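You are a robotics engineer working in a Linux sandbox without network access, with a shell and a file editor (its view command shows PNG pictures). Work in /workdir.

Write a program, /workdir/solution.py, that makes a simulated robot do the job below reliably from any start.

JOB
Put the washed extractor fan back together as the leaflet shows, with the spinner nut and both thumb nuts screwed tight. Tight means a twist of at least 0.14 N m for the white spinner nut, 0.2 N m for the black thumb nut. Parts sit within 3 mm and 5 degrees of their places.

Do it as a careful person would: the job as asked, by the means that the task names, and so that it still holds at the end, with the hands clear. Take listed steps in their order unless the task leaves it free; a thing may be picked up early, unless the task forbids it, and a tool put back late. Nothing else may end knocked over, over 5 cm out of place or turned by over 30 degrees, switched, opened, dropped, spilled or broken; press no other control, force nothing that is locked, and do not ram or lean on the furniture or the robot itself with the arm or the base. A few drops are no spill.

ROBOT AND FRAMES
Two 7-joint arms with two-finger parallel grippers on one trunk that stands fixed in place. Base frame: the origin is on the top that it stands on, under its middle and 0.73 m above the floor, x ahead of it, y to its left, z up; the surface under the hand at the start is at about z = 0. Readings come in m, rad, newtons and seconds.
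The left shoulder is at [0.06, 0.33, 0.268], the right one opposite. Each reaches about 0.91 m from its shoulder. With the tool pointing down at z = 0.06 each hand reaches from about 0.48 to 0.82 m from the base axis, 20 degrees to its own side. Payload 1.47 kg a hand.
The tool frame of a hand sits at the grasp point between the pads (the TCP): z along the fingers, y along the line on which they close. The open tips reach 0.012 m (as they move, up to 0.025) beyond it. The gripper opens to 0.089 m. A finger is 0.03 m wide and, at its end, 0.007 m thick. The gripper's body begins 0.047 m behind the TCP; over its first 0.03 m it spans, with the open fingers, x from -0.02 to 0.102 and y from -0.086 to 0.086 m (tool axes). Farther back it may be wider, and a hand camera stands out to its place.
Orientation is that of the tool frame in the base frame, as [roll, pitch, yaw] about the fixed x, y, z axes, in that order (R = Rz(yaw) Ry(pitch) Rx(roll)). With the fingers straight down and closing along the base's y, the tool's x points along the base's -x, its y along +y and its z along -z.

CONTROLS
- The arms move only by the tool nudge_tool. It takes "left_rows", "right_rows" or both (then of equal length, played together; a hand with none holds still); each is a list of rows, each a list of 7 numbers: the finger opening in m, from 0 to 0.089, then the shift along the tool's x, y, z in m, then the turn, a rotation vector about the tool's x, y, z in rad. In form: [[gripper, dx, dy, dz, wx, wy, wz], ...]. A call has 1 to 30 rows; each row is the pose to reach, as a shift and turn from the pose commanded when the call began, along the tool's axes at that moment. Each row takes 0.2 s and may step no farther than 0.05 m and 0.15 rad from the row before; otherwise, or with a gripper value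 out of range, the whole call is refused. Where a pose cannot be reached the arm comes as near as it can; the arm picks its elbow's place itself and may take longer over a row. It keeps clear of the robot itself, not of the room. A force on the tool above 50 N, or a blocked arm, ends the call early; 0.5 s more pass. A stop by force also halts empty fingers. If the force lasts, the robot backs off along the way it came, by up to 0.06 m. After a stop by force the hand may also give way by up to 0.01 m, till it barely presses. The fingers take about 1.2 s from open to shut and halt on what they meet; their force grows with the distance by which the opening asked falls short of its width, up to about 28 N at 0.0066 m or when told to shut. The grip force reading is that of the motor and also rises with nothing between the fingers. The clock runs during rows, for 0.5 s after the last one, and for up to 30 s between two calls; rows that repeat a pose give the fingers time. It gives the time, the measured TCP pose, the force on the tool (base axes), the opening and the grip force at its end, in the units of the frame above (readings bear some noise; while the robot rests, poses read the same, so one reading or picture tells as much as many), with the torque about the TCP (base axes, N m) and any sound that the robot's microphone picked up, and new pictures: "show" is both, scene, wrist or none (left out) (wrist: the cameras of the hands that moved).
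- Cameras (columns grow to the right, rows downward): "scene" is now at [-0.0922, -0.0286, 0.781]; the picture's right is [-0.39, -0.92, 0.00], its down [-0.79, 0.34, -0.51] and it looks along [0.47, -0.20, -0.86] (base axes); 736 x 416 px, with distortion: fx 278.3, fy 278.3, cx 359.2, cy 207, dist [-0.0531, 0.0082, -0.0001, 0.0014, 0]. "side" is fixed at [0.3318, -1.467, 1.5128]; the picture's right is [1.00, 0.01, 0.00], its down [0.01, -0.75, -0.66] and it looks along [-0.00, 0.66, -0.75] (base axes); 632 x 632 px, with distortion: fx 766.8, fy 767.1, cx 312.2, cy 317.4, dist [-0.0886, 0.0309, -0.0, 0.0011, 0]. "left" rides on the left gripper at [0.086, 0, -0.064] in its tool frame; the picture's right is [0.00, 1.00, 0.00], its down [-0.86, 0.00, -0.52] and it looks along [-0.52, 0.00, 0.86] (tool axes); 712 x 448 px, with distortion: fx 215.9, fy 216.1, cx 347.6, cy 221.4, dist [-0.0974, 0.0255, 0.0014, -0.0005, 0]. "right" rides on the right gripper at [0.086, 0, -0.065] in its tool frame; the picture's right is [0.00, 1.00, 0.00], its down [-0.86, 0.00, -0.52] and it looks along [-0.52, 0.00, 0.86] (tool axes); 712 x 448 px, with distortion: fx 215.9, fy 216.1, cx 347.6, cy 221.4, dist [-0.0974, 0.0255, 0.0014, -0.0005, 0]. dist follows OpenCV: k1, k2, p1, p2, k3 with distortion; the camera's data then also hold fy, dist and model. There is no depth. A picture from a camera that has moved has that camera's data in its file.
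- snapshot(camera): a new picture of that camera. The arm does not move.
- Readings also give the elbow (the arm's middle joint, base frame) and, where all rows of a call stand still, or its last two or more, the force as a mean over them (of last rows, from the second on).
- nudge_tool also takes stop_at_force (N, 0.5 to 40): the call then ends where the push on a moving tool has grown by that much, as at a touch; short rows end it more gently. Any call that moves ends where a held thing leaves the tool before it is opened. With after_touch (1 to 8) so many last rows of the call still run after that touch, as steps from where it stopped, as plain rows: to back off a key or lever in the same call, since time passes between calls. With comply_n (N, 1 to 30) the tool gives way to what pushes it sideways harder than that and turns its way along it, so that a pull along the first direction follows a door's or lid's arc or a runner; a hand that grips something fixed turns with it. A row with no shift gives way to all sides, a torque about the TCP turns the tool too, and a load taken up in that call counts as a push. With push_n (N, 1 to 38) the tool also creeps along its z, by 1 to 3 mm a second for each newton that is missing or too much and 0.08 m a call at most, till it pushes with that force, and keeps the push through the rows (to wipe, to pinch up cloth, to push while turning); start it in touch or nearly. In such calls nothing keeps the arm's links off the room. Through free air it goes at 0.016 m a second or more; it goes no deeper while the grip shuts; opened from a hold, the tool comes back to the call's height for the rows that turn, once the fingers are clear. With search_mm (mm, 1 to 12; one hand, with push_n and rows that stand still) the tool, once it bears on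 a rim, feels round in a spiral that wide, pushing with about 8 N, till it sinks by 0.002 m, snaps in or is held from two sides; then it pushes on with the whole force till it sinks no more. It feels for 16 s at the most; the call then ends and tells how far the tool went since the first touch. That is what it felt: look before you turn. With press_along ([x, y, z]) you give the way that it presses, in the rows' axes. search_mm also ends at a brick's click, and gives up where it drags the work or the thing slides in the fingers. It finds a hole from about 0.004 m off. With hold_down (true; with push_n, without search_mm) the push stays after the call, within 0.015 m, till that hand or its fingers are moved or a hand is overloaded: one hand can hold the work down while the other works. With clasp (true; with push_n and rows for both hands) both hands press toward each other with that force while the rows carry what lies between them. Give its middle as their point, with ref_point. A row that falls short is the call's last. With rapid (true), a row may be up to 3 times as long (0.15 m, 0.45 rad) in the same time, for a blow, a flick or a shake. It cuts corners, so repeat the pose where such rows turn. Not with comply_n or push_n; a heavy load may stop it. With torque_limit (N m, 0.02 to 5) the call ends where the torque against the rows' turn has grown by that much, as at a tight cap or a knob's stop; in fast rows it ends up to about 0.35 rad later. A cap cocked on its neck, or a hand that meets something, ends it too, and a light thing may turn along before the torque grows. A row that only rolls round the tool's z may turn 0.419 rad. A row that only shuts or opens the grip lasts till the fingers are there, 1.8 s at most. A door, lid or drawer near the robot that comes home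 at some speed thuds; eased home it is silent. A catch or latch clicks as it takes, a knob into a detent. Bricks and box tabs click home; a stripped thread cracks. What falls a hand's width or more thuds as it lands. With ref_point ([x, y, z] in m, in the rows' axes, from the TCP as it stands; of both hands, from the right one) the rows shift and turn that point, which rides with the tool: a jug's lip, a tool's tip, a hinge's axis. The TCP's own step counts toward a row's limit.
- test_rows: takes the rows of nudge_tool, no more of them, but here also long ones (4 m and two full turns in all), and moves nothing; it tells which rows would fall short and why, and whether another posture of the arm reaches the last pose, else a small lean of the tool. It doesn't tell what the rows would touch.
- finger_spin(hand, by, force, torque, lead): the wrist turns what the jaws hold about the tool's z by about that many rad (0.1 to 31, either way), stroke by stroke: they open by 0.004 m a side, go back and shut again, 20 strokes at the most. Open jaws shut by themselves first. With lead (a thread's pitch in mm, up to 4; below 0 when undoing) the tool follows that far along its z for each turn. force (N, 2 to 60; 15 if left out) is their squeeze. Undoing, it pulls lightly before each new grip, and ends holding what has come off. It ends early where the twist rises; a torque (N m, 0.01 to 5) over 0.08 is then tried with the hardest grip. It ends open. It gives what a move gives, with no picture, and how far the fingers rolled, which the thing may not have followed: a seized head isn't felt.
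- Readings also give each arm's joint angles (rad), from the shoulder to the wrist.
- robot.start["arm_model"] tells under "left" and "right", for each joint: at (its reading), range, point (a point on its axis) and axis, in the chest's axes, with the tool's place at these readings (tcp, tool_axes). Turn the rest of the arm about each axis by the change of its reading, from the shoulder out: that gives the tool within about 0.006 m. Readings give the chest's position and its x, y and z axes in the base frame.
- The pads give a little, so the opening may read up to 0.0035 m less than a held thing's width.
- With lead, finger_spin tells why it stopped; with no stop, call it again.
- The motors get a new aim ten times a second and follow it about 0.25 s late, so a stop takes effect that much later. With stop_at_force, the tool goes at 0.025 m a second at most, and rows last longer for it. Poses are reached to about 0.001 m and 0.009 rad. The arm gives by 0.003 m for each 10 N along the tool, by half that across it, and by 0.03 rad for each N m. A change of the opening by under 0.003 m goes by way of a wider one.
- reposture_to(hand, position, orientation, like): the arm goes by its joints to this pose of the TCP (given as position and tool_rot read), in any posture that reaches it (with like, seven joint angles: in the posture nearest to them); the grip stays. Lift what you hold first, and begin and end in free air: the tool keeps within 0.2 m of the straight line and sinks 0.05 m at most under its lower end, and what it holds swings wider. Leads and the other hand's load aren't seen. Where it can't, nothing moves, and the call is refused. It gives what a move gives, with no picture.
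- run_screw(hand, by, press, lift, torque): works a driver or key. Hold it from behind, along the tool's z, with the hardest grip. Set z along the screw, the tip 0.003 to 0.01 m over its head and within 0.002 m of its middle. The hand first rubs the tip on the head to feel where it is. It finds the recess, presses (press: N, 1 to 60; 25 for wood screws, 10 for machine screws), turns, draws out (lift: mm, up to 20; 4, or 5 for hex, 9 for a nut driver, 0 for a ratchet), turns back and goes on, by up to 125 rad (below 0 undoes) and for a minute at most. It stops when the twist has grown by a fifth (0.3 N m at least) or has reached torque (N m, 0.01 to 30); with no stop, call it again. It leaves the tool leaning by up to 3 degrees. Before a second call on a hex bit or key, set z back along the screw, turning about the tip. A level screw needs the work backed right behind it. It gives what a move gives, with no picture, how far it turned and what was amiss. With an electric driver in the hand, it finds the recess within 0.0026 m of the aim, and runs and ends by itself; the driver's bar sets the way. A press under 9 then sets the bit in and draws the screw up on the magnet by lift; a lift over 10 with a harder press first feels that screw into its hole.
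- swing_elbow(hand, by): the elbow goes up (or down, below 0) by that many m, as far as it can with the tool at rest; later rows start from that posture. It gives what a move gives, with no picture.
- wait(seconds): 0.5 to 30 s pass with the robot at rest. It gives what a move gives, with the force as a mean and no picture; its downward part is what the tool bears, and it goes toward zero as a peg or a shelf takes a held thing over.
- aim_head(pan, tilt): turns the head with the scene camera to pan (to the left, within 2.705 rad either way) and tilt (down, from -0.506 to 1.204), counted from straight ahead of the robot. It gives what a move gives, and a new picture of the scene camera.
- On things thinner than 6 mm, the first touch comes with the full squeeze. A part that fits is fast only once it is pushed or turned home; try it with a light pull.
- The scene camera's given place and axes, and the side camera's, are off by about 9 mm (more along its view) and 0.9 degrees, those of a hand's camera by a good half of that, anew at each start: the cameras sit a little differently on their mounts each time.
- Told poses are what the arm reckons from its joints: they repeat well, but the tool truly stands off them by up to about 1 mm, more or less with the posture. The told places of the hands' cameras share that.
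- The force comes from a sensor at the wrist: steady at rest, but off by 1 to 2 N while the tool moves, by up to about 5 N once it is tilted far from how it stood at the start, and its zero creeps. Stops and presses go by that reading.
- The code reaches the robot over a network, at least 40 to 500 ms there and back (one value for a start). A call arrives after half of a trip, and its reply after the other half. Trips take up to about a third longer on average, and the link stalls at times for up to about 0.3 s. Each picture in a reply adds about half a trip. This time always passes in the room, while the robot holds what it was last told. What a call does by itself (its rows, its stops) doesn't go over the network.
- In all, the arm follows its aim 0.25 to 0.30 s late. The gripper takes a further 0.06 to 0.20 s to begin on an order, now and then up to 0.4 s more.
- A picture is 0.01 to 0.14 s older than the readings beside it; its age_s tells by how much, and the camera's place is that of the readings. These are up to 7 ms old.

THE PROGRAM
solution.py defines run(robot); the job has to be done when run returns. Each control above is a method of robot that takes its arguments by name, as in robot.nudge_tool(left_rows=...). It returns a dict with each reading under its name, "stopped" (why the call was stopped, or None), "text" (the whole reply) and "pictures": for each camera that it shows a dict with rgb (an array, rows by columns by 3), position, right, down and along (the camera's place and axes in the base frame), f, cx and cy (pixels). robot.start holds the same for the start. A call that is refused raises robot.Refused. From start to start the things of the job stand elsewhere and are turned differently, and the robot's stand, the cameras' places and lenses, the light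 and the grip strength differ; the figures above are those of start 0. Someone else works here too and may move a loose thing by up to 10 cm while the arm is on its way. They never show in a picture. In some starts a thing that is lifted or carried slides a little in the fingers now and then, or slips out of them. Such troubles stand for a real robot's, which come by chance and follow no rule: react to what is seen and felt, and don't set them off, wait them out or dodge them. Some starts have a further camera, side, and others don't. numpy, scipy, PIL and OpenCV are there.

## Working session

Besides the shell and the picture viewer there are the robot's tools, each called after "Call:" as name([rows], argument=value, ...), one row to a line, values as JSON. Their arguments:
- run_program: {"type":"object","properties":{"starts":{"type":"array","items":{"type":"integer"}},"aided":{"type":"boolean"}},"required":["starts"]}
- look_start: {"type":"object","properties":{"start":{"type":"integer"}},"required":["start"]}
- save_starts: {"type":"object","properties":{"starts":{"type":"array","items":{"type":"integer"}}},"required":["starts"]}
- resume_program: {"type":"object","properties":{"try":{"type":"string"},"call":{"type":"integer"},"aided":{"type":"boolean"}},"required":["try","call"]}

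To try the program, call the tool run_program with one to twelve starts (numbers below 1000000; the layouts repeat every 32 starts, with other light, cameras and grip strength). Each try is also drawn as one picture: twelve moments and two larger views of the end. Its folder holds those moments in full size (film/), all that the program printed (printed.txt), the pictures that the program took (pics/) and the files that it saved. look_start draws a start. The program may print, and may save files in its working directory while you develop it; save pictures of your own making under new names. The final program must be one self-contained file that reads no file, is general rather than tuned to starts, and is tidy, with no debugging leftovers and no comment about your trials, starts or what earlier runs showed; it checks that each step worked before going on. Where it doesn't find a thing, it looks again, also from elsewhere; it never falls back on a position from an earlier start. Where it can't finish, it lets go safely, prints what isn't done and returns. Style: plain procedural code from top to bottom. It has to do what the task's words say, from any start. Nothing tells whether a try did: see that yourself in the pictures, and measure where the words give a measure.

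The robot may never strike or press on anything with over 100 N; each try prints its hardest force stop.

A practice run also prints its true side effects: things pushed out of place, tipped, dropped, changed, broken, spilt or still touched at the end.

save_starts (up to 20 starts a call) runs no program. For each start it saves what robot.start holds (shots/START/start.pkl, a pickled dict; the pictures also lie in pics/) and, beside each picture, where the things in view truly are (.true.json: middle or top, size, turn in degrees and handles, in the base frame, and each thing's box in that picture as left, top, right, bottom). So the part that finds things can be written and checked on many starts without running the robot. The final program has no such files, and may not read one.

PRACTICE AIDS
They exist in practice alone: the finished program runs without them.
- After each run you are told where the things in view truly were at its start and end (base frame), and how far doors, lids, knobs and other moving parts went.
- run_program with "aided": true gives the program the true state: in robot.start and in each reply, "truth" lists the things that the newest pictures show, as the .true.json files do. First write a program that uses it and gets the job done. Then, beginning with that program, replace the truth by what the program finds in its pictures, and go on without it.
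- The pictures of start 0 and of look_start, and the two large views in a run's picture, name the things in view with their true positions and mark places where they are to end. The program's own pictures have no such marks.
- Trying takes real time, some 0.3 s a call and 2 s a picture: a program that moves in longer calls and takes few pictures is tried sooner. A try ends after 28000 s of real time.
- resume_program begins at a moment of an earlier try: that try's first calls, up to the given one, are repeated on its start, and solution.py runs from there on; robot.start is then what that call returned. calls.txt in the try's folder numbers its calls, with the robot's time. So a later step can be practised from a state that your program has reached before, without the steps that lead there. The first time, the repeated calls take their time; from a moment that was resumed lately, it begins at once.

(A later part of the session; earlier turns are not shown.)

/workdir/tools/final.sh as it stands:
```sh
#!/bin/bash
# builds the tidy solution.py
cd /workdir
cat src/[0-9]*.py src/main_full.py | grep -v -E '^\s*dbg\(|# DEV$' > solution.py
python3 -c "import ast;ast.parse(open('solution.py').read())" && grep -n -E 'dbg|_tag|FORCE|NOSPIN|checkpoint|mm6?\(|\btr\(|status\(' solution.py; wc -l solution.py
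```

```bash
cd /workdir && grep -n -E "INSTALL slat|in hand|lowered|pushed|searched|gauged|TROUBLE|check |hover" runs/043_start2030/log.txt | sed -n '/INSTALL slat/,/INSTALL clamp/p' | cut -c1-260 | head -130
```

```text
311:[528 c269 v48] INSTALL slat 0 None
323:[553 c277 v50]   hover [ 267.1 -587.6    0.1  -90.3] 0.87 truth [([268, -590], [4, 23], 0.0, 0)]
326:[564 c284 v50] INSTALL slat 0 right
327:[567 c286 v51]   in hand [-0.  -1.6  0.  -0.  -0.   0.7] 0 step 0.0 nominal [ 396.1 -200.5  115.3  -90.2] truth [([397, -201], [116, 135], 0.0, 1)]
329:[570 c288 v51]   lowered 7.7 [ 396.5 -200.5  124.3  -91.4] F[-0.5 -0.1  0.2] M[ 0.09 -0.05  0.01] gap 4.1 grip 25.8 stop stopped in row 4 (right hand): the force on the tool changed
330:[572 c289 v51]   pushed 7.1 [ 396.8 -200.2  123.7  -91.5] F[-1.1  0.1  3.5] M[ 0.37 -0.03 -0.03] gap 4.1 grip 26.0 stop None
331:[572 c289 v51] TROUBLE the slat does not go into its place [ 396.8 -200.2  123.7  -91.5] F[-1.1  0.1  3.5] M[ 0.37 -0.03 -0.03] gap 4.1 grip 26.0 stop None
332:[572 c289 v51] INSTALL slat 1 right
333:[576 c291 v51]   gauged 0.1 [ 428.7 -200.8  116.5  -91.3] F[-0.2  0.   0.4] M[ 0.1  -0.02  0.  ] gap 4.1 grip 25.6 stop stopped in row 7 (right hand): the force on the tool changed
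334:[576 c291 v51] INSTALL slat 1 right
335:[578 c293 v52]   in hand [ 0.   0.1 -0.   0.   0.  -0.1] 0 step 0.0 nominal [ 393.3 -200.   115.   -90.7] truth [([396, -201], [115, 135], -1.0, 0)]
337:[581 c295 v52]   lowered 7.6 [ 395.9 -200.6  124.1  -91.3] F[ 0.3 -0.2  0.7] M[ 0.13 -0.03 -0.01] gap 4.1 grip 25.9 stop stopped in row 4 (right hand): the force on the tool changed
338:[583 c296 v52]   pushed 7.0 [ 396.4 -200.4  123.5  -91.4] F[-0.6 -1.2  4.1] M[ 0.38 -0.08  0.  ] gap 4.1 grip 25.7 stop None
339:[593 c297 v52]   searched -0.6 [ 393.  -200.6  115.9  -89.9] F[-0.5  0.   0.8] M[ 0.05 -0.06  0.02] gap 4.1 grip 25.6 stop stopped in row 3 (right hand): it sank and bears again, or i
341:[596 c300 v53]   check [0.1 0.2] [(np.float64(0.1), np.float64(0.65)), (np.float64(0.2), np.float64(0.65)), (np.float64(8.2), np.float64(0.18))] truth [([394, -202], [89, 108], 0.0, 0)]
343:[598 c302 v54]   check [1.5 0.9] [(np.float64(1.2), np.float64(0.84)), (np.float64(1.2), np.float64(0.84)), (np.float64(14.0), np.float64(0.14))] truth [([394, -202], [89, 108], 0.0, 0)]
345:[598 c302 v54] INSTALL slat 0 None
357:[618 c308 v56]   hover [ 200.  -587.4    1.7  -90.5] 0.87 truth [([201, -590], [4, 23], 0.0, 0)]
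360:[629 c315 v56] INSTALL slat 0 right
361:[632 c317 v57]   in hand [-0.  -1.6 -0.   0.  -0.   0.6] 0 step 0.0 nominal [ 369.9 -199.9  115.9  -90.5] truth [([370, -201], [116, 136], -1.0, 1)]
363:[636 c320 v57]   lowered 8.1 [ 372.8 -200.7  124.6  -91. ] F[-0.4 -0.5 -0.1] M[ 0.12 -0.05  0.  ] gap 4.1 grip 26.0 stop stopped in row 4 (right hand): the force on the tool changed
364:[638 c321 v57]   pushed 7.5 [ 372.9 -200.2  124.   -90.9] F[-0.9 -0.2  3.8] M[ 0.38 -0.05  0.04] gap 4.1 grip 25.9 stop None
365:[638 c321 v57] TROUBLE the slat does not go into its place [ 372.9 -200.2  124.   -90.9] F[-0.9 -0.2  3.8] M[ 0.38 -0.05  0.04] gap 4.1 grip 25.9 stop None
366:[638 c321 v57] INSTALL slat 1 right
367:[642 c323 v57]   gauged 0.0 [ 427.5 -201.8  116.5  -91. ] F[-0.3 -0.1  0.1] M[ 0.07 -0.03  0.  ] gap 4.1 grip 25.9 stop stopped in row 7 (right hand): the force on the tool changed
368:[642 c323 v57] INSTALL slat 1 right
369:[644 c325 v58]   in hand [ 0.  -0.1  0.   0.  -0.   0.1] 0 step 0.0 nominal [ 370.  -201.2  115.7  -90.3] truth [([372, -202], [115, 135], -1.0, 0)]
371:[647 c327 v58]   lowered 7.5 [ 371.7 -200.9  124.   -90.8] F[ 0.  -0.5 -0.3] M[ 0.13 -0.06  0.04] gap 4.1 grip 26.4 stop stopped in row 4 (right hand): the force on the tool changed
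372:[649 c328 v58]   pushed 6.3 [ 372.7 -200.4  122.8  -91.3] F[-1.1 -0.9  4.3] M[ 0.43 -0.04  0.06] gap 4.1 grip 25.8 stop None
373:[656 c329 v58]   searched -0.5 [ 372.1 -199.   116.   -90.3] F[-0.4 -0.7  0. ] M[ 0.15 -0.05  0.02] gap 4.1 grip 25.4 stop stopped in row 3 (right hand): it sank and bears again, or i
375:[659 c332 v59]   check [0.8 0.3] [(np.float64(0.6), np.float64(0.98)), (np.float64(0.6), np.float64(0.98)), (np.float64(14.3), np.float64(0.2))] truth [([373, -201], [89, 108], 0.0, 0)]
377:[662 c334 v60]   check [ 0.4 -0.9] [(np.float64(-0.3), np.float64(0.98)), (np.float64(3.8), np.float64(0.2)), (np.float64(15.8), np.float64(0.11))] truth [([373, -201], [89, 108], 0.0, 0)]
379:[662 c334 v60] INSTALL slat 0 None
391:[677 c340 v62]   hover [ 331.1 -588.4    3.2  -90.6] 0.89 truth [([332, -590], [4, 23], 0.0, 0)]
394:[688 c347 v62] INSTALL slat 0 right
395:[691 c349 v63]   in hand [ 0.  -1.6 -0.  -0.   0.   0.6] 0 step 0.0 nominal [ 348.9 -199.8  115.3  -90.7] truth [([350, -201], [115, 135], -1.0, 0)]
397:[695 c352 v63]   lowered 7.8 [ 350.2 -200.2  124.7  -91.2] F[-0.1 -0.2 -0.2] M[ 0.07 -0.01  0.  ] gap 4.1 grip 26.1 stop stopped in row 4 (right hand): the force on the tool changed
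398:[697 c353 v63]   pushed 6.7 [ 351.4 -200.3  123.6  -91.1] F[-1.3  0.4  3.7] M[ 0.37 -0.03  0.02] gap 4.1 grip 26.1 stop None
399:[697 c353 v63] TROUBLE the slat does not go into its place [ 351.4 -200.3  123.6  -91.1] F[-1.3  0.4  3.7] M[ 0.37 -0.03  0.02] gap 4.1 grip 26.1 stop None
400:[697 c353 v63] INSTALL slat 1 right
401:[701 c355 v63]   gauged 0.1 [ 428.3 -201.8  116.8  -91.2] F[0.  0.2 0.1] M[-0.05 -0.01  0.  ] gap 4.1 grip 25.9 stop stopped in row 7 (right hand): the force on the tool changed
402:[701 c355 v63] INSTALL slat 1 right
403:[703 c357 v64]   in hand [-0.   0.2 -0.  -0.   0.   0.1] 0 step 0.0 nominal [ 348.8 -200.4  116.2  -90.8] truth [([351, -201], [115, 137], -1.0, 1)]
405:[708 c361 v64]   lowered 6.7 [ 350.3 -200.2  123.5  -91.2] F[ 0.3 -0.1 -0.2] M[ 0.06 -0.04  0.03] gap 4.1 grip 26.2 stop stopped in row 4 (right hand): the force on the tool changed
406:[710 c362 v64]   pushed 6.0 [ 351.2 -199.3  122.8  -91.7] F[-0.1 -1.4  4.1] M[ 0.41 -0.08  0.03] gap 4.1 grip 25.9 stop None
407:[718 c363 v64]   searched -0.3 [ 349.1 -200.   116.4  -89.6] F[-0.3 -0.7  0.3] M[ 0.16 -0.01  0.02] gap 4.1 grip 26.1 stop stopped in row 3 (right hand): it sank and bears again, or i
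409:[722 c366 v65]   check [ 0.1 -1.4] [(np.float64(-0.7), np.float64(0.8)), (np.float64(-0.7), np.float64(0.8)), (np.float64(13.8), np.float64(0.15))] truth [([350, -202], [89, 108], 0.0, 0)]
411:[724 c368 v66]   check [0.1 0.8] [(np.float64(0.5), np.float64(0.8)), (np.float64(0.4), np.float64(0.79)), (np.float64(13.5), np.float64(0.14))] truth [([350, -202], [89, 108], 0.0, 0)]
413:[724 c368 v66] INSTALL slat 0 None
425:[744 c374 v68]   hover [ 242.6 -588.1    0.9  -90.7] 0.86 truth [([243, -590], [4, 23], 0.0, 0)]
428:[754 c381 v68] INSTALL slat 0 right
429:[758 c383 v69]   in hand [ 0.  -1.9  0.  -0.   0.   0.6] 0 step 0.0 nominal [ 325.9 -200.   115.   -90.4] truth [([326, -201], [115, 134], -1.0, 0)]
431:[762 c386 v69]   lowered 7.9 [ 328.1 -201.1  124.2  -90.9] F[ 0.  -0.4  0. ] M[0.11 0.01 0.01] gap 4.1 grip 25.6 stop stopped in row 4 (right hand): the force on the tool changed
432:[763 c387 v69]   pushed 7.3 [ 329.  -200.8  123.6  -90.8] F[-1.4  0.1  3.5] M[ 0.38 -0.04 -0.02] gap 4.1 grip 25.9 stop None
433:[763 c387 v69] TROUBLE the slat does not go into its place [ 329.  -200.8  123.6  -90.8] F[-1.4  0.1  3.5] M[ 0.38 -0.04 -0.02] gap 4.1 grip 25.9 stop None
434:[763 c387 v69] INSTALL slat 1 right
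435:[768 c389 v69]   gauged 0.2 [ 428.2 -202.2  116.1  -91.1] F[ 0.  -0.4  0. ] M[0.13 0.01 0.01] gap 4.1 grip 26.2 stop stopped in row 7 (right hand): the force on the tool changed
436:[768 c389 v69] INSTALL slat 1 right
437:[770 c391 v70]   in hand [ 0.   0.1  0.   0.   0.  -0. ] 0 step 0.0 nominal [ 326.4 -201.2  116.6  -90.5] truth [([329, -202], [115, 136], -1.0, 1)]
439:[773 c393 v70]   lowered 7.5 [ 328.3 -201.2  123.6  -91.1] F[-0.1 -0.3 -0.1] M[ 0.09 -0.02  0.01] gap 4.1 grip 25.8 stop stopped in row 4 (right hand): the force on the tool changed
440:[775 c394 v70]   pushed 6.9 [ 329.5 -200.8  123.   -91. ] F[-0.2 -0.3  3.4] M[ 0.43 -0.06 -0.01] gap 4.1 grip 25.9 stop None
441:[782 c395 v70]   searched -0.4 [ 326.5 -201.5  115.7  -89.7] F[-0.1  0.1  0.2] M[ 0.11 -0.03 -0.02] gap 4.1 grip 25.7 stop stopped in row 3 (right hand): it sank and bears again, or i
443:[785 c398 v71]   check [ 0.1 -1.8] [(np.float64(-0.9), np.float64(0.83)), (np.float64(-0.9), np.float64(0.83)), (np.float64(12.3), np.float64(0.2))] truth [([327, -203], [89, 108], 0.0, 0)]
445:[787 c400 v72]   check [0.2 0.3] [(np.float64(0.2), np.float64(0.8)), (np.float64(0.3), np.float64(0.8)), (np.float64(15.8), np.float64(0.18))] truth [([327, -203], [89, 108], 0.0, 0)]
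447:[787 c400 v72] INSTALL slat 0 None
460:[807 c408 v74]   hover [ 285.7 -588.1    3.1  -90.8] 0.89 truth [([287, -590], [4, 23], 0.0, 0)]
463:[818 c415 v74] INSTALL slat 0 right
464:[822 c417 v75]   in hand [ 0.  -0.8  0.  -0.  -0.  -0.4] 0 step 0.0 nominal [ 305.  -200.3  115.4  -90.8] truth [([306, -201], [116, 135], -1.0, 0)]
466:[826 c420 v75]   lowered 6.3 [ 305.6 -201.7  122.9  -90. ] F[-0.4 -0.6 -0.2] M[ 0.1  -0.08  0.  ] gap 4.1 grip 26.0 stop stopped in row 4 (right hand): the force on the tool changed
467:[828 c421 v75]   pushed -0.2 [ 306.1 -201.5  116.4  -90. ] F[-1.7  0.3  6.1] M[-0.17 -0.01 -0.01] gap 4.1 grip 26.1 stop None
469:[831 c424 v76]   check [0.5 0.7] [(np.float64(0.6), np.float64(0.78)), (np.float64(0.6), np.float64(0.8)), (np.float64(12.1), np.float64(0.29))] truth [([307, -202], [89, 108], 0.0, 0)]
471:[833 c426 v77]   check [-0.4 -1.5] [(np.float64(-0.9), np.float64(0.81)), (np.float64(10.8), np.float64(0.17)), (np.float64(12.3), np.float64(0.17))] truth [([307, -202], [89, 108], 0.0, 0)]
473:[833 c426 v77] INSTALL slat 0 None
485:[852 c432 v79]   hover [ 219.6 -587.     0.8  -90.9] 0.87 truth [([221, -589], [4, 23], -1.0, 0)]
488:[862 c439 v79] INSTALL slat 0 right
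489:[866 c441 v80]   in hand [ 0.  -1.3  0.  -0.   0.   0.6] 0 step 0.0 nominal [ 283.7 -200.2  115.6  -90.9] truth [([285, -201], [116, 135], -1.0, 0)]
491:[871 c445 v80]   lowered 6.8 [ 285.  -200.5  122.6  -91.3] F[ 0.1 -0.4 -0.2] M[0.09 0.   0.  ] gap 4.1 grip 26.2 stop stopped in row 4 (right hand): the force on the tool changed
492:[873 c446 v80]   pushed 6.2 [ 285.3 -200.6  122.   -91.3] F[-0.8  0.1  3.3] M[ 0.37 -0.06  0.  ] gap 4.1 grip 25.8 stop None
493:[873 c446 v80] TROUBLE the slat does not go into its place [ 285.3 -200.6  122.   -91.3] F[-0.8  0.1  3.3] M[ 0.37 -0.06  0.  ] gap 4.1 grip 25.8 stop None
494:[873 c446 v80] INSTALL slat 1 right
495:[877 c448 v80]   gauged -0.3 [ 428.3 -201.9  116.1  -91. ] F[-0.3 -0.3 -0.3] M[ 0.03 -0.06  0.  ] gap 4.1 grip 25.5 stop stopped in row 7 (right hand): the force on the tool changed
496:[877 c448 v80] INSTALL slat 1 right
497:[880 c450 v81]   in hand [ 0.   0.3 -0.   0.   0.   0.1] 0 step 0.0 nominal [ 281.9 -201.4  116.7  -90.4] truth [([285, -202], [115, 137], -1.0, 1)]
499:[883 c453 v81]   lowered 8.0 [ 284.2 -200.8  124.1  -91.3] F[ 0.7 -0.8 -0.7] M[ 0.08 -0.13  0.11] gap 4.1 grip 25.5 stop stopped in row 4 (right hand): the force on the tool changed
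500:[885 c454 v81]   pushed 5.0 [ 283.6 -200.2  121.1  -91. ] F[-1.3 -0.7  3.1] M[ 0.36 -0.09  0.24] gap 4.1 grip 25.9 stop None
501:[887 c455 v81]   pushed 4.5 [ 283.3 -200.2  120.6  -90.9] F[-1.1 -0.2  3.4] M[ 0.34 -0.07  0.29] gap 4.1 grip 25.9 stop None
502:[905 c456 v81]   searched -1.1 [ 281.9 -198.7  115.   -90. ] F[ 3.4 -3.4  6. ] M[ 0.07 -0.14  0.03] gap 4.1 grip 25.8 stop None
504:[908 c459 v82]   check [-0.9 -1. ] [(np.float64(-0.9), np.float64(0.85)), (np.float64(10.0), np.float64(0.39)), (np.float64(9.9), np.float64(0.39))] truth [([284, -200], [89, 108], 0.0, 0)]
506:[910 c461 v83]   check [ 1.4 -0.2] [(np.float64(0.6), np.float64(0.91)), (np.float64(0.6), np.float64(0.91)), (np.float64(11.9), np.float64(0.12))] truth [([284, -200], [89, 108], 0.0, 0)]
508:[910 c461 v83] INSTALL slat 0 None
520:[928 c467 v85]   hover [ 306.8 -588.8    1.5  -91. ] 0.87 truth [([308, -590], [4, 23], -1.0, 0)]
523:[938 c474 v85] INSTALL slat 0 right
524:[942 c476 v86]   in hand [-0.  -0.7  0.  -0.   0.  -0.6] 0 step 0.0 nominal [ 260.  -199.   114.6  -90.5] truth [([261, -199], [115, 134], -1.0, 0)]
526:[945 c478 v86]   lowered 0.0 [ 261.7 -200.2  116.3  -90. ] F[-0.6 -0.7  0.6] M[ 0.1  -0.07  0.02] gap 4.1 grip 26.0 stop stopped in row 4 (right hand): the force on the tool changed
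528:[948 c481 v87]   check [-0.7  0.6] [(np.float64(-0.1), np.float64(0.78)), (np.float64(-0.1), np.float64(0.8)), (np.float64(12.0), np.float64(0.27))] truth [([262, -200], [89, 108], 0.0, 0)]
530:[950 c483 v88]   check [-0.2 -0.6] [(np.float64(-0.4), np.float64(0.66)), (np.float64(-0.4), np.float64(0.69)), (np.float64(8.9), np.float64(0.14))] truth [([262, -200], [89, 108], 0.0, 0)]
543:[968 c490 v90]   hover [305.6 206.9  10.8  -1.2] 0.97 truth [([305, 208], [12, 28], -1.0, 0)]
547:[981 c497 v91]   in hand [-0.1  1.   0.   0.  -0.4 -0.4] 0.89 nominal [ 325.3 -253.9  145.4   -1. ] truth [([325, -254], [145, 162], -1.0, 0)] gap 0.014
549:[986 c500 v91]   lowered 0.3 [ 281.4 -298.   129.2   -0.4] F[-0.9  0.6  1.5] M[-0.05 -0.12  0.03] gap 14.0 grip 28.2 stop stopped in row 6 (left hand): the force on the tool changed 
551:[989 c503 v92]   check [-1.4] [(np.float64(-1.4), np.float64(0.78)), (np.float64(2.7), np.float64(0.72)), (np.float64(2.7), np.float64(0.72))] truth [([328, -298], [98, 114], 0.0, 0)]
564:[1004 c509 v94]   hover [306.2 262.7  10.6  -1.2] 0.93 truth [([306, 264], [12, 28], -1.0, 0)]
568:[1015 c516 v95]   in hand [-1.   0.9  1.4  0.  -0.4 -0.2] 0.66 nominal [ 328.4 -149.4  146.4   -0.1] truth [([328, -149], [146, 162], 0.0, 0)] gap 0.014
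570:[1024 c519 v95]   lowered -1.5 [ 282.3 -102.3  128.3   -0.3] F[-1.   0.6  0.5] M[-0.03 -0.15  0.02] gap 14.0 grip 27.9 stop None
572:[1027 c522 v96]   check [-1.1] [(np.float64(-1.1), np.float64(0.77)), (np.float64(2.5), np.float64(0.68)), (np.float64(2.5), np.float64(0.68))] truth [([329, -103], [98, 114], 0.0, 0)]
579:[1048 c530 v98]   hover [ 395.8 -540.     5.5 -149.5] 0.81 truth [([150, -492], [0, 15], 26.0, 0)]
583:[1064 c538 v99]   in hand [-0.9 -0.4  0.   0.   0.   0. ] 0.93 nominal [ 327.6 -299.4  131.1   45.5] truth [([150, -492], [0, 15], 26.0, 0)] gap 0.026
585:[1068 c540 v99]   lowered 5.3 [ 333.6 -292.7  139.5   44.9] F[-0.6 -0.4  0.5] M[ 0.01 -0.12 -0.03] gap 26.0 grip 28.1 stop stopped in row 5 (right hand): the force on the tool changed
633:[1234 c624 v100]   check [-1.8] [(np.float64(-1.8), np.float64(0.72)), (np.float64(-1.8), np.float64(0.72)), (np.float64(10.0), np.float64(0.14))] truth [([150, -492], [0, 15], 26.0, 0)]
644:[1255 c632 v102]   hover [ 149.  -491.4    0.4   -0.2] 0.58 truth [([150, -492], [0, 15], 26.0, 0)]
676:[1290 c650 v104]   hover [  99.3 -560.1    2.1 -150.3] 0.86 truth [([101, -561], [0, 15], 237.0, 0)]
680:[1306 c658 v105]   in hand [-1.4 -0.2 -0.   0.   0.   0. ] 0.85 nominal [ 329.5 -103.4  132.6   44.6] truth [([330, -103], [133, 148], 71.0, 0)] gap 0.0256
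682:[1309 c660 v105]   lowered 5.5 [ 328.8 -102.7  139.5   44.6] F[ 0.1 -0.2 -0.2] M[ 0.14 -0.13  0.03] gap 25.2 grip 27.8 stop stopped in row 5 (right hand): the force on the tool changed
727:[1464 c737 v106]   check [-0.3] [(np.float64(-0.3), np.float64(0.67)), (np.float64(-0.3), np.float64(0.67)), (np.float64(12.9), np.float64(0.11))] truth [([329, -103], [102, 117], 43.0, 0)]
```

```bash
cd /workdir && tools/final.sh && cp solution.py src_043/solution_tidy.py && sed -n 1,420p solution.py
```

```text
1507 solution.py
"""Puts the extractor fan back together in the order of its leaflet.

Poses are 4 x 4 matrices in the base frame; lengths are in metres. The origin
of a part lies under its middle. A hand's heading is the direction of its tool
x axis, the side on which its camera rides.
"""
from types import SimpleNamespace

import cv2
import numpy as np
from scipy.ndimage import maximum_filter1d
from scipy.optimize import least_squares
from scipy.spatial.transform import Rotation

# ---------------------------------------------------------------- dimensions

HANDS = ("right", "left")
ARM_FOOT = {"left": np.array([0.06, 0.33]), "right": np.array([0.06, -0.33])}
SIDE = {"left": 1.0, "right": -1.0}
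SHOULDER_HEIGHT = 0.268
FLANGE_RADIUS = 0.063    # of the plate under each arm
FLANGE_TOP = 0.015
TIP = 0.0245             # from the TCP to the tips of nearly shut fingers
WIDE_OPEN = 0.089
TRAVEL_HEIGHT = 0.175
HOVER = 0.038            # how far off the hand has its close look at a part
NUT_HEADING = 0.8        # leaves the wrist room for a nut's first turn
STROKE = 2.86            # how far the wrist turns a nut at one grip

TRAY_HALF = (0.1394, 0.1794)
TRAY_FLOOR = 0.004
TRAY_TOP = 0.014
RIM_TOP = 0.084
RIM_OUTER = 0.108
RIM_INNER = 0.086
STUD_Y = 0.098
STUD_TOP = 0.114
POCKET_X = -0.1328
POCKET_TOP = 0.0565
POCKET_FLOOR = 0.044
POCKET_BOTTOM = 0.040
MOTOR_TOP = 0.028
COLLAR_TOP = 0.040
HUB_TOP = 0.066
PLATE_TOP = 0.005
RAIL_TOP = 0.014
SLOT_PITCH = 0.022
SLAT_TOP = 0.019
TAB_TOP = 0.009
BAR_TOP = 0.005


class Trouble(Exception):
    """A step did not work out, but may be tried again."""


class Stuck(Exception):
    """The job cannot go on."""


# --------------------------------------------------------------------- poses

def shift(x=0.0, y=0.0, z=0.0):
    pose = np.eye(4)
    pose[:3, 3] = x, y, z
    return pose


def turn(x=0.0, y=0.0, z=0.0):
    pose = np.eye(4)
    pose[:3, :3] = Rotation.from_rotvec([x, y, z]).as_matrix()
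    return pose


def upright(x, y, z, yaw=0.0):
    return shift(x, y, z) @ turn(z=yaw)


DOWN = turn(x=np.pi)


def pointing_down(x, y, z, heading):
    return upright(x, y, z, heading) @ DOWN


def yaw_of(pose):
    return np.arctan2(pose[1, 0], pose[0, 0])


def wrap(angle):
    return (angle + np.pi) % (2 * np.pi) - np.pi


def direction(angle):
    return np.array([np.cos(angle), np.sin(angle)])


def apply(pose, points):
    return np.asarray(points, float) @ pose[:3, :3].T + pose[:3, 3]


def as_step(pose):
    return np.r_[pose[:3, 3], Rotation.from_matrix(pose[:3, :3]).as_rotvec()]


def from_step(step):
    return shift(*step[:3]) @ turn(*step[3:])


def grid(xs, ys, zs):
    return np.stack(np.meshgrid(xs, ys, zs), -1).reshape(-1, 3)


def apart(a, b):
    return np.linalg.norm(a[:2, 3] - b[:2, 3])


# ------------------------------------------------------------------ outlines
# An outline has a row for each point on a level edge of a part: its place (3),
# the direction out of the part (2), the tint that falls off that way (3; zero
# for any change), and the range of the camera's lean toward that direction
# from which the edge shows (2).

BRIGHT = (0.33, 0.33, 0.33)
BLACK = (-0.6, -0.6, 0.6)
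BLUE = (-0.7, 0.2, 0.5)
ORANGE = (0.6, 0.2, -0.7)
CREAM = (1.0, 1.0, -2.0)
BROWN = (1.0, -1.0, 0.0)
ANY = (0.0, 0.0, 0.0)
ALWAYS, FROM_BEHIND, FROM_OUTSIDE = (-9.0, 9.0), (-9.0, 0.06), (0.06, 9.0)


def edge(start, end, z, count, tint=BRIGHT, leans=ALWAYS):
    """A straight edge with the part on its left."""
    start, end = np.array(start, float), np.array(end, float)
    share = ((np.arange(count) + 0.5) / count)[:, None]
    along = (end - start) / np.linalg.norm(end - start)
    return np.c_[start + share * (end - start), np.tile([z, along[1], -along[0], *tint, *leans], (count, 1))]


def placed(outline, x=0.0, y=0.0, z=0.0, yaw=0.0):
    pose = upright(x, y, z, yaw)
    return np.c_[apply(pose, outline[:, :3]), outline[:, 3:5] @ pose[:2, :2].T, outline[:, 5:]]


def repeated(outline, times):
    """An outline with its copies, evenly turned about the part's middle."""
    return np.vstack([placed(outline, yaw=2 * np.pi * k / times) for k in range(times)])


def hollow(outline):
    return outline * np.r_[1, 1, 1, -1, -1, np.ones(5)]


def oblong(half_x, half_y, z, count_x, count_y, tint=BRIGHT, leans=ALWAYS):
    a, b = half_x - 0.002, half_y - 0.002
    return repeated(np.vstack([edge((a, half_y), (-a, half_y), z, count_x, tint, leans),
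                               edge((half_x, -b), (half_x, b), z, count_y, tint, leans)]), 2)


def circle(radius, z, count, tint=BRIGHT, leans=ALWAYS):
    return repeated(np.array([[radius, 0, z, 1, 0, *tint, *leans]]), count)


def flat_slat(z, leans):
    """A slat that lies on its side, with its tabs toward -y."""
    corners = 0.001 * np.array([(-74, -0.5), (-88, -0.5), (-88, -9.5), (-74, -9.5), (74, -9.5), (88, -9.5), (88, -0.5),
                                (74, -0.5), (74, 9.5), (-74, 9.5), (-74, -0.5)])
    return np.vstack([edge(a, b, z, 16 if abs(a - b).max() > 0.1 else 3, leans=leans)
                      for a, b in zip(corners, corners[1:])])


def black_ring(radius, bottom, top):
    return np.vstack([circle(radius, top, 24, BLACK, FROM_BEHIND), circle(radius, bottom, 24, BLACK, FROM_OUTSIDE)])


def flanks(radius, start, end, axis, count, tint):
    """The sides of a cylinder that lies along x, with its axis at a height."""
    return np.vstack([edge((end, radius), (start, radius), axis, count, tint),
                      edge((start, -radius), (end, -radius), axis, count, tint)])


def face(radius, x, out, axis, tint, across=(-0.8, -0.55, -0.3, 0.0, 0.3, 0.55, 0.8)):
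    """The end of such a cylinder: its upper arc, or from outside its lower one."""
    return np.array([[x, radius * y, axis + up * radius * np.sqrt(1 - y * y), out, 0, *tint, *leans]
                     for y in across for up, leans in ((1, FROM_BEHIND), (-1, FROM_OUTSIDE))])


RIM = np.vstack([oblong(RIM_OUTER, RIM_OUTER, RIM_TOP, 24, 24), hollow(oblong(RIM_INNER, RIM_INNER, RIM_TOP, 24, 24))])
POCKET = placed(np.vstack([oblong(0.018, 0.0442, POCKET_TOP, 4, 12),
                           hollow(oblong(0.0153, 0.0414, POCKET_TOP, 4, 12))]), x=POCKET_X)
TRAY_RIM = np.vstack([oblong(*TRAY_HALF, TRAY_TOP, 20, 26, BROWN, FROM_BEHIND),
                      oblong(*TRAY_HALF, 0, 20, 26, BROWN, FROM_OUTSIDE)])
COLLAR = np.vstack([black_ring(0.012, 0.0, 0.012), hollow(circle(0.0046, 0.012, 12))])
THUMB_NUT = np.vstack([black_ring(0.013, 0.004, 0.015), hollow(circle(0.0031, 0.015, 12))])
SPINNER = np.vstack([circle(0.016, 0.0135, 32, leans=(-0.5, 9.0)), circle(0.0147, 0.0163, 32, leans=(-9.0, -0.5)),
                     circle(0.016, 0.0, 32, ANY, (0.3, 9.0))])
BLADE = 0.001 * np.array([(17, -12), (25, -23), (35, -32), (45, -33), (56, -30), (68, -16), (73, 2), (73, 17),
                          (63, 22), (53, 19), (32, 6), (21, 3)])
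BLADES = repeated(np.vstack([edge(a, b, 0.018, 1, BLUE) for a, b in zip(BLADE, BLADE[1:])]), 5)
HUB = np.vstack([circle(0.020, 0.026, 24, ANY), hollow(circle(0.00475, 0.026, 24))])
TRAP = np.vstack([oblong(0.040, 0.014, 0.030, 16, 8, ORANGE, FROM_BEHIND),
                  oblong(0.040, 0.014, 0.030, 16, 8, ANY, FROM_OUTSIDE),
                  hollow(oblong(0.0375, 0.0115, 0.030, 6, 4, ANY))])
TRAP_END = np.vstack([edge((0.0393, -0.012), (0.0393, 0.012), 0.0, 10, ORANGE),
                      hollow(edge((0.0368, -0.010), (0.0368, 0.004), 0.030, 4, ANY)),
                      edge((0.0, -0.014), (0.038, -0.014), 0.030, 6, ORANGE)]
                     + [[0.0393, 0.014 * side, z, 0, side, *ORANGE, *ALWAYS]
                        for side in (-1, 1) for z in np.linspace(0.003, 0.024, 6)])
PANEL = np.vstack([
    repeated(np.vstack([edge((0.110, -0.11), (0.110, 0.11), PLATE_TOP, 20),
                        edge((0.088, 0.114), (-0.088, 0.114), RAIL_TOP, 16),
                        placed(hollow(circle(0.0039, RAIL_TOP, 8)), y=STUD_Y)]), 2),
    hollow(circle(0.0785, PLATE_TOP, 40))])
BAR = np.vstack([oblong(0.090, 0.017, BAR_TOP, 24, 6)]
                + [placed(hollow(circle(0.0039, BAR_TOP, 8)), x) for x in (-0.08, 0, 0.08)])
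SLAT = repeated(np.vstack([edge((0.072, 0.0019), (-0.072, 0.0019), SLAT_TOP, 24),
                           edge((0.088, -0.001), (0.088, 0.001), TAB_TOP, 3),
                           edge((0.074, -0.001), (0.074, 0.001), SLAT_TOP, 5, leans=(0.08, 9.0))]), 2)
SLAT_SIDES = np.vstack([edge((0.072, 0.002), (0.020, 0.002), SLAT_TOP, 16, CREAM),
                        edge((0.020, -0.002), (0.072, -0.002), SLAT_TOP, 16, CREAM),
                        edge((-0.04, 0.002), (-0.06, 0.002), SLAT_TOP, 4),
                        edge((-0.06, -0.002), (-0.04, -0.002), SLAT_TOP, 4)])

# Parts as they may lie after a fall; one on its side has its underside toward x.
FLAT_SLAT = flat_slat(0.004, ALWAYS)
PROPPED_SLAT = np.c_[apply(shift(z=0.0037) @ turn(x=-0.4), FLAT_SLAT[:, :3]), FLAT_SLAT[:, 3:]]   # tabs on the rack
COLLAR_ON_SIDE = repeated(np.vstack([flanks(0.012, 0.0, 0.006, 0.012, 3, BLACK),
                                     face(0.012, 0.006, 1, 0.012, BLACK)]), 2)
THUMB_NUT_ON_SIDE = np.vstack([
    flanks(0.013, -0.0075, 0.0035, 0.013, 5, BLACK), face(0.013, -0.0075, -1, 0.013, BLACK),
    face(0.013, 0.0035, 1, 0.013, BLACK, (-0.85, -0.7, 0.7, 0.85)), face(0.007, 0.0075, 1, 0.013, BLACK)])
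THUMB_NUT_UPTURNED = np.vstack([black_ring(0.013, 0.0, 0.011), circle(0.007, 0.015, 16, ANY),
                                hollow(circle(0.0031, 0.015, 12))])
SPINNER_ON_SIDE = np.vstack([flanks(0.016, -0.0035, 0.010, 0.016, 5, BRIGHT), face(0.016, 0.010, 1, 0.016, BRIGHT),
                             placed(circle(0.023, 0.016, 36)[15:22], x=0.013)])
SPINNER_UPTURNED = np.vstack([circle(0.016, 0.020, 32), hollow(circle(0.004, 0.020, 16))])
TRAP_UPSET = np.vstack([oblong(0.0145, 0.040, 0.029, 8, 16, ORANGE, FROM_BEHIND),
                        oblong(0.0145, 0.040, 0.029, 8, 16, ANY, FROM_OUTSIDE)])

FLAT = (0.01, 0.01, 0, 0, 0, 0.1)       # leeway of a fit, along and about a part's axes
RAISED = (0.01, 0.01, 0.01, 0, 0, 0.1)
FREE = (0.01, 0.01, 0.01, 0.1, 0.1, 0.1)
ROUND = (0.01, 0.01, 0.01, 0, 0, 0)


# --------------------------------------------------------------------- parts

def make_part(name, outline, tips, width, opening, entry, **more):
    """What there is to know about a kind of part.

    It is first sought by its rough outline at the given yaws, lying at the
    height floor. The fingers close along its y axis, from opening to width,
    with their tips at tips or up to slack higher, clear of its ledge. Each of
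    its holds is a slide along x and a lean about y, the first being the usual
    one; turns is how many evenly spaced holds are alike. In the fingers it
    shows the outline gripped and may have moved by play. It is looked at aside
    of its seat and meets the fan with its end at the height entry over that; a
    nut takes its thread at the height thread. A part that may lie upset is told
    from its other ways to lie by whether its top is hollow, or has some favour.
    """
    usual = dict(hand="right", rough=outline, yaws=(0.0,), floor=0.002, leeway=ROUND,
                 turns=24, holds=[(0.0, 0.0)], slack=0.004, ledge=0.0, release=opening, weight=0.3,
                 gripped=outline, play=(0.003, 0.003, 0, 0, 0, 0), aside=0.0, end=(0, 0, 0), thread=0.0,
                 fallen=False, upset=False, hollow=None, favour=0.0)
    return SimpleNamespace(name=name, outline=outline, tips=tips, width=width, opening=opening, entry=entry,
                           size=abs(outline[:, :3]).max(0), **{**usual, **more})


LEANS = np.arange(0.0, 0.62, 0.075)
SMALL_HOLDS = [(slide, lean) for lean in LEANS for slide in (0.0, -0.004, 0.004, -0.008, 0.0075)]
SLAT_HOLDS = [(0.0, -lean) for lean in LEANS] + [(0.0, lean) for lean in LEANS[1:-1]] + [(-0.03, -LEANS[-1])]
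PARTS = {part.name: part for part in (
    make_part("collar", COLLAR, (0, 0, 0.003), 0.0236, 0.036, 0.049, holds=SMALL_HOLDS),
    make_part("propeller", HUB, (0, 0, 0.016), 0.040, 0.050, 0.037, holds=[(0.0, lean) for lean in LEANS], ledge=0.014,
              rough=BLADES, yaws=np.arange(0, 1.25, 0.06)),
    make_part("spinner nut", SPINNER, (0, 0, 0.004), 0.0318, 0.044, 0.011, holds=SMALL_HOLDS, slack=0.006,
              hollow=False, thread=0.0075, spin_at=0.004, torque=0.2),
    make_part("oil trap", TRAP, (0.018, 0.01275, 0.016), 0.0025, 0.010, 0.0125, turns=2, slack=0.007, leeway=RAISED,
              holds=[(0.0, 0.2), (0.0, 0.35), (0.0, 0.0)],   # leaning gives the elbow room at the pocket
              rough=oblong(0.040, 0.014, 0.030, 14, 6, ORANGE), gripped=TRAP_END, yaws=np.arange(0, np.pi, 0.08),
              play=(0.003, 0.003, 0.001, 0, 0.02, 0.005), end=(0.04, 0, 0), aside=-0.02, hollow=True),
    make_part("panel", PANEL, (0, 0.097, 0.006), 0.034, 0.046, 0.030, hand="left", turns=2, weight=1.9, leeway=FREE,
              holds=[(0.0, 0.0), (0.0, 0.2), (0.02, 0.3)], ledge=PLATE_TOP,
              rough=PANEL[::2], yaws=np.arange(0, np.pi, 0.03), floor=TRAY_FLOOR,
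              play=(0.003, 0.003, 0.003, 0.01, 0.02, 0.005), end=(0, STUD_Y, 0), aside=0.06),
    make_part("slat", SLAT, (0, 0, 0.003), 0.004, 0.0115, 0.009, turns=2, holds=SLAT_HOLDS, slack=0.0095,
              release=0.0075, leeway=RAISED, end=(0.084, 0, 0),
              rough=SLAT[::2], yaws=np.arange(0, np.pi, np.pi / 120), floor=TRAY_FLOOR),
    make_part("clamp bar", BAR, (-0.047, 0, 0.0065), 0.014, 0.024, 0.016, hand="left", turns=2, weight=1.2, leeway=FREE,
              holds=[(0.0, 0.0), (0.0, 0.2), (0.0, 0.35), (0.094, 0.0), (0.094, 0.2)], ledge=BAR_TOP,
              rough=BAR[::2], yaws=np.arange(0, np.pi, 0.03), floor=0.012,
              play=(0.003, 0.003, 0.003, 0, 0.02, 0.005), end=(0.08, 0, 0), aside=0.045),
    make_part("thumb nut", THUMB_NUT, (0, 0, 0.007), 0.0256, 0.038, 0.011, holds=SMALL_HOLDS,
              thread=0.0058, spin_at=0.009, torque=0.27))}
PASSED_SLAT = SimpleNamespace(**{**vars(PARTS["slat"]), "hand": "left"})


def fallen_slat(outline):
    """A slat on its side; the right hand takes it by its edges, near one end, and passes it to the left one."""
    return make_part("slat", outline, (0, 0, 0.0035), 0.019, 0.026, 0.0, fallen=True, turns=1, slack=0.001,
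                     holds=[(slide, lean) for lean in (0, -0.2, 0.2, -0.4, 0.4)
                            for slide in (-0.06, -0.045, 0.045, 0.06)],
                     yaws=np.arange(0, 2 * np.pi, np.pi / 90), leeway=RAISED)


def upset_part(name, outline, width, turns, **more):
    """A part on its side or head; it is taken with the hand leaning one way and put down leaning the other."""
    return make_part(name, outline, (0, 0, 0.004), width, min(width + 0.012, WIDE_OPEN), 0.0, upset=True, turns=turns,
                     holds=[(-0.004, lean) for lean in (-0.75, -0.5, -0.25, 0.0)],
                     yaws=np.arange(0, 2 * np.pi / turns, np.pi / 24), leeway=ROUND if turns > 2 else RAISED, **more)


DROPPED = {"collar": [upset_part("collar", COLLAR_ON_SIDE, 0.0236, 2)],
           "spinner nut": [upset_part("spinner nut", SPINNER_ON_SIDE, 0.0318, 1, hollow=False),
                           upset_part("spinner nut", SPINNER_UPTURNED, 0.0318, 24, hollow=True)],
           "oil trap": [upset_part("oil trap", TRAP_UPSET, 0.080, 2, hollow=False)],
           "slat": [fallen_slat(FLAT_SLAT), fallen_slat(PROPPED_SLAT)],
           "thumb nut": [upset_part("thumb nut", THUMB_NUT_ON_SIDE, 0.0256, 1),
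                         upset_part("thumb nut", THUMB_NUT_UPTURNED, 0.0256, 24, favour=0.15)]}


# ------------------------------------------------------------------- cameras

def make_view(picture, hand, tool, gap):
    told = np.eye(4)
    told[:3, :3] = np.array([picture["right"], picture["down"], picture["along"]]).T
    told[:3, :3] = Rotation.from_matrix(told[:3, :3]).as_matrix()
    told[:3, 3] = picture["position"]
    image = cv2.GaussianBlur(picture["rgb"].astype(np.float32), (0, 0), 0.6)
    lens = (picture["f"], picture.get("fy", picture["f"]), picture["cx"], picture["cy"],
            *picture.get("dist", np.zeros(5)))
    return {"image": image, "told": told, "lens": lens, "hand": hand, "tool": tool, "gap": gap}


MOUNT = {}   # from the told pose of a hand's camera to its true one, once that is known


def camera_of(view):
    return view["told"] @ MOUNT.get(view["hand"], np.eye(4))


def project(view, points):
    camera = camera_of(view)
    local = (points - camera[:3, 3]) @ camera[:3, :3]
    depth = np.maximum(local[..., 2], 1e-3)
    x, y = np.clip(local[..., 0] / depth, -9, 9), np.clip(local[..., 1] / depth, -9, 9)
    fx, fy, cx, cy, k1, k2, p1, p2, k3 = view["lens"]
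    r = x * x + y * y
    gain = 1 + r * (k1 + r * (k2 + r * k3))
    return np.stack([fx * (x * gain + 2 * p1 * x * y + p2 * (r + 2 * x * x)) + cx,
                     fy * (y * gain + p1 * (r + 2 * y * y) + 2 * p2 * x * y) + cy], -1)


def in_sight(view, points, margin=0.003):
    """Which points lie in the picture and are not hidden by the hand."""
    pixels = project(view, points)
    rows, columns = view["image"].shape[:2]
    seen = ((pixels > 3) & (pixels < [columns - 4, rows - 4])).all(-1)
    back = np.linalg.inv(view["tool"])
    eye = apply(back, camera_of(view)[:3, 3])
    local = apply(back, points)
    tip = TIP if view["gap"] < 0.05 else 0.018
    for x in (0.016, 0.0, -0.016):
        share = (eye[0] - x) / np.maximum(eye[0] - local[..., 0], 1e-6)
        y = abs(eye[1] + share * (local[..., 1] - eye[1])) - view["gap"] / 2
        z = eye[2] + share * (local[..., 2] - eye[2])
        thick = np.interp(z, [-0.03, -0.012, 0.008, 0.012], [0.06, 0.013, 0.013, 0.007])
        finger = (z < tip + margin) & (y > -margin) & (y < thick + margin)
        seen &= ~((share < 1) & (finger | (z < -0.03) & (y > 0) | (z < -0.06)))
    return seen


def hidden_by(part, pose, eye, points):
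    """Which points a part hides from an eye."""
    back = np.linalg.inv(pose)
    eye, points = apply(back, eye), apply(back, points)
    hidden = np.zeros(len(points), bool)
    for z in np.linspace(0, part.size[2], 4):
        share = (eye[2] - z) / (eye[2] - points[:, 2:])
        hidden |= (abs(eye + share * (points - eye))[:, :2] < part.size[:2] + 0.002).all(1) & (share[:, 0] < 1.01)
    return hidden


def sample(image, pixels):
    pixels = pixels.astype(np.float32)
    return cv2.remap(image, pixels[..., 0], pixels[..., 1], cv2.INTER_CUBIC,
                     borderMode=cv2.BORDER_REPLICATE)


def plan_view(view, middle, half, z, step):
    """The picture laid onto a level plane: its colours, what is in sight, and the places."""
    counts = np.round(np.broadcast_to(half, 2) / step)
    xs, ys = (middle[i] + step * np.arange(-counts[i], counts[i] + 1) for i in (0, 1))
    places = np.stack([*np.meshgrid(xs, ys, indexing="ij"), np.full((len(xs), len(ys)), z)], -1)
    return sample(view["image"], project(view, places)), in_sight(view, places), places


# ---------------------------------------------------------- fitting outlines

def find_edges(view, outline, pose, reach):
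    """The strongest edge within reach (pixels) across each point of the outline."""
    eye = apply(np.linalg.inv(pose), camera_of(view)[:3, 3]) - outline[:, :3]
    lean = (eye[:, :2] * outline[:, 3:5]).sum(1) / np.maximum(eye[:, 2], 1e-3)
    points = apply(pose, outline[:, :3])
    seen = in_sight(view, points) & (lean > outline[:, 8]) & (lean <= outline[:, 9])
    pixels = project(view, points)
    across = outline[:, 3:5] @ pose[:3, :2].T
    along = project(view, points + 1e-4 * np.cross(across, pose[:3, 2])) - pixels
    normals = np.c_[-along[:, 1], along[:, 0]]
    normals /= np.linalg.norm(normals, axis=1, keepdims=True) + 1e-12
    normals *= np.sign((normals * (project(view, points + 1e-4 * across) - pixels)).sum(1))[:, None]
    offsets = np.arange(-reach - 1, reach + 1.01, 0.5)
    profile = sample(view["image"], pixels[:, None] + offsets[:, None] * normals[:, None])
    drop = profile[:, :-2] - profile[:, 2:]
    strength = np.where(outline[:, 5:8].any(1)[:, None], (drop * outline[:, None, 5:8]).sum(2),
                        np.sqrt((drop ** 2).mean(2)))
    best = (strength * (1 - 0.3 * (offsets[1:-1] / reach) ** 2))[:, 1:-1].argmax(1) + 1
    before, peak, after = (strength[np.arange(len(best)), best + k] for k in (-1, 0, 1))
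```

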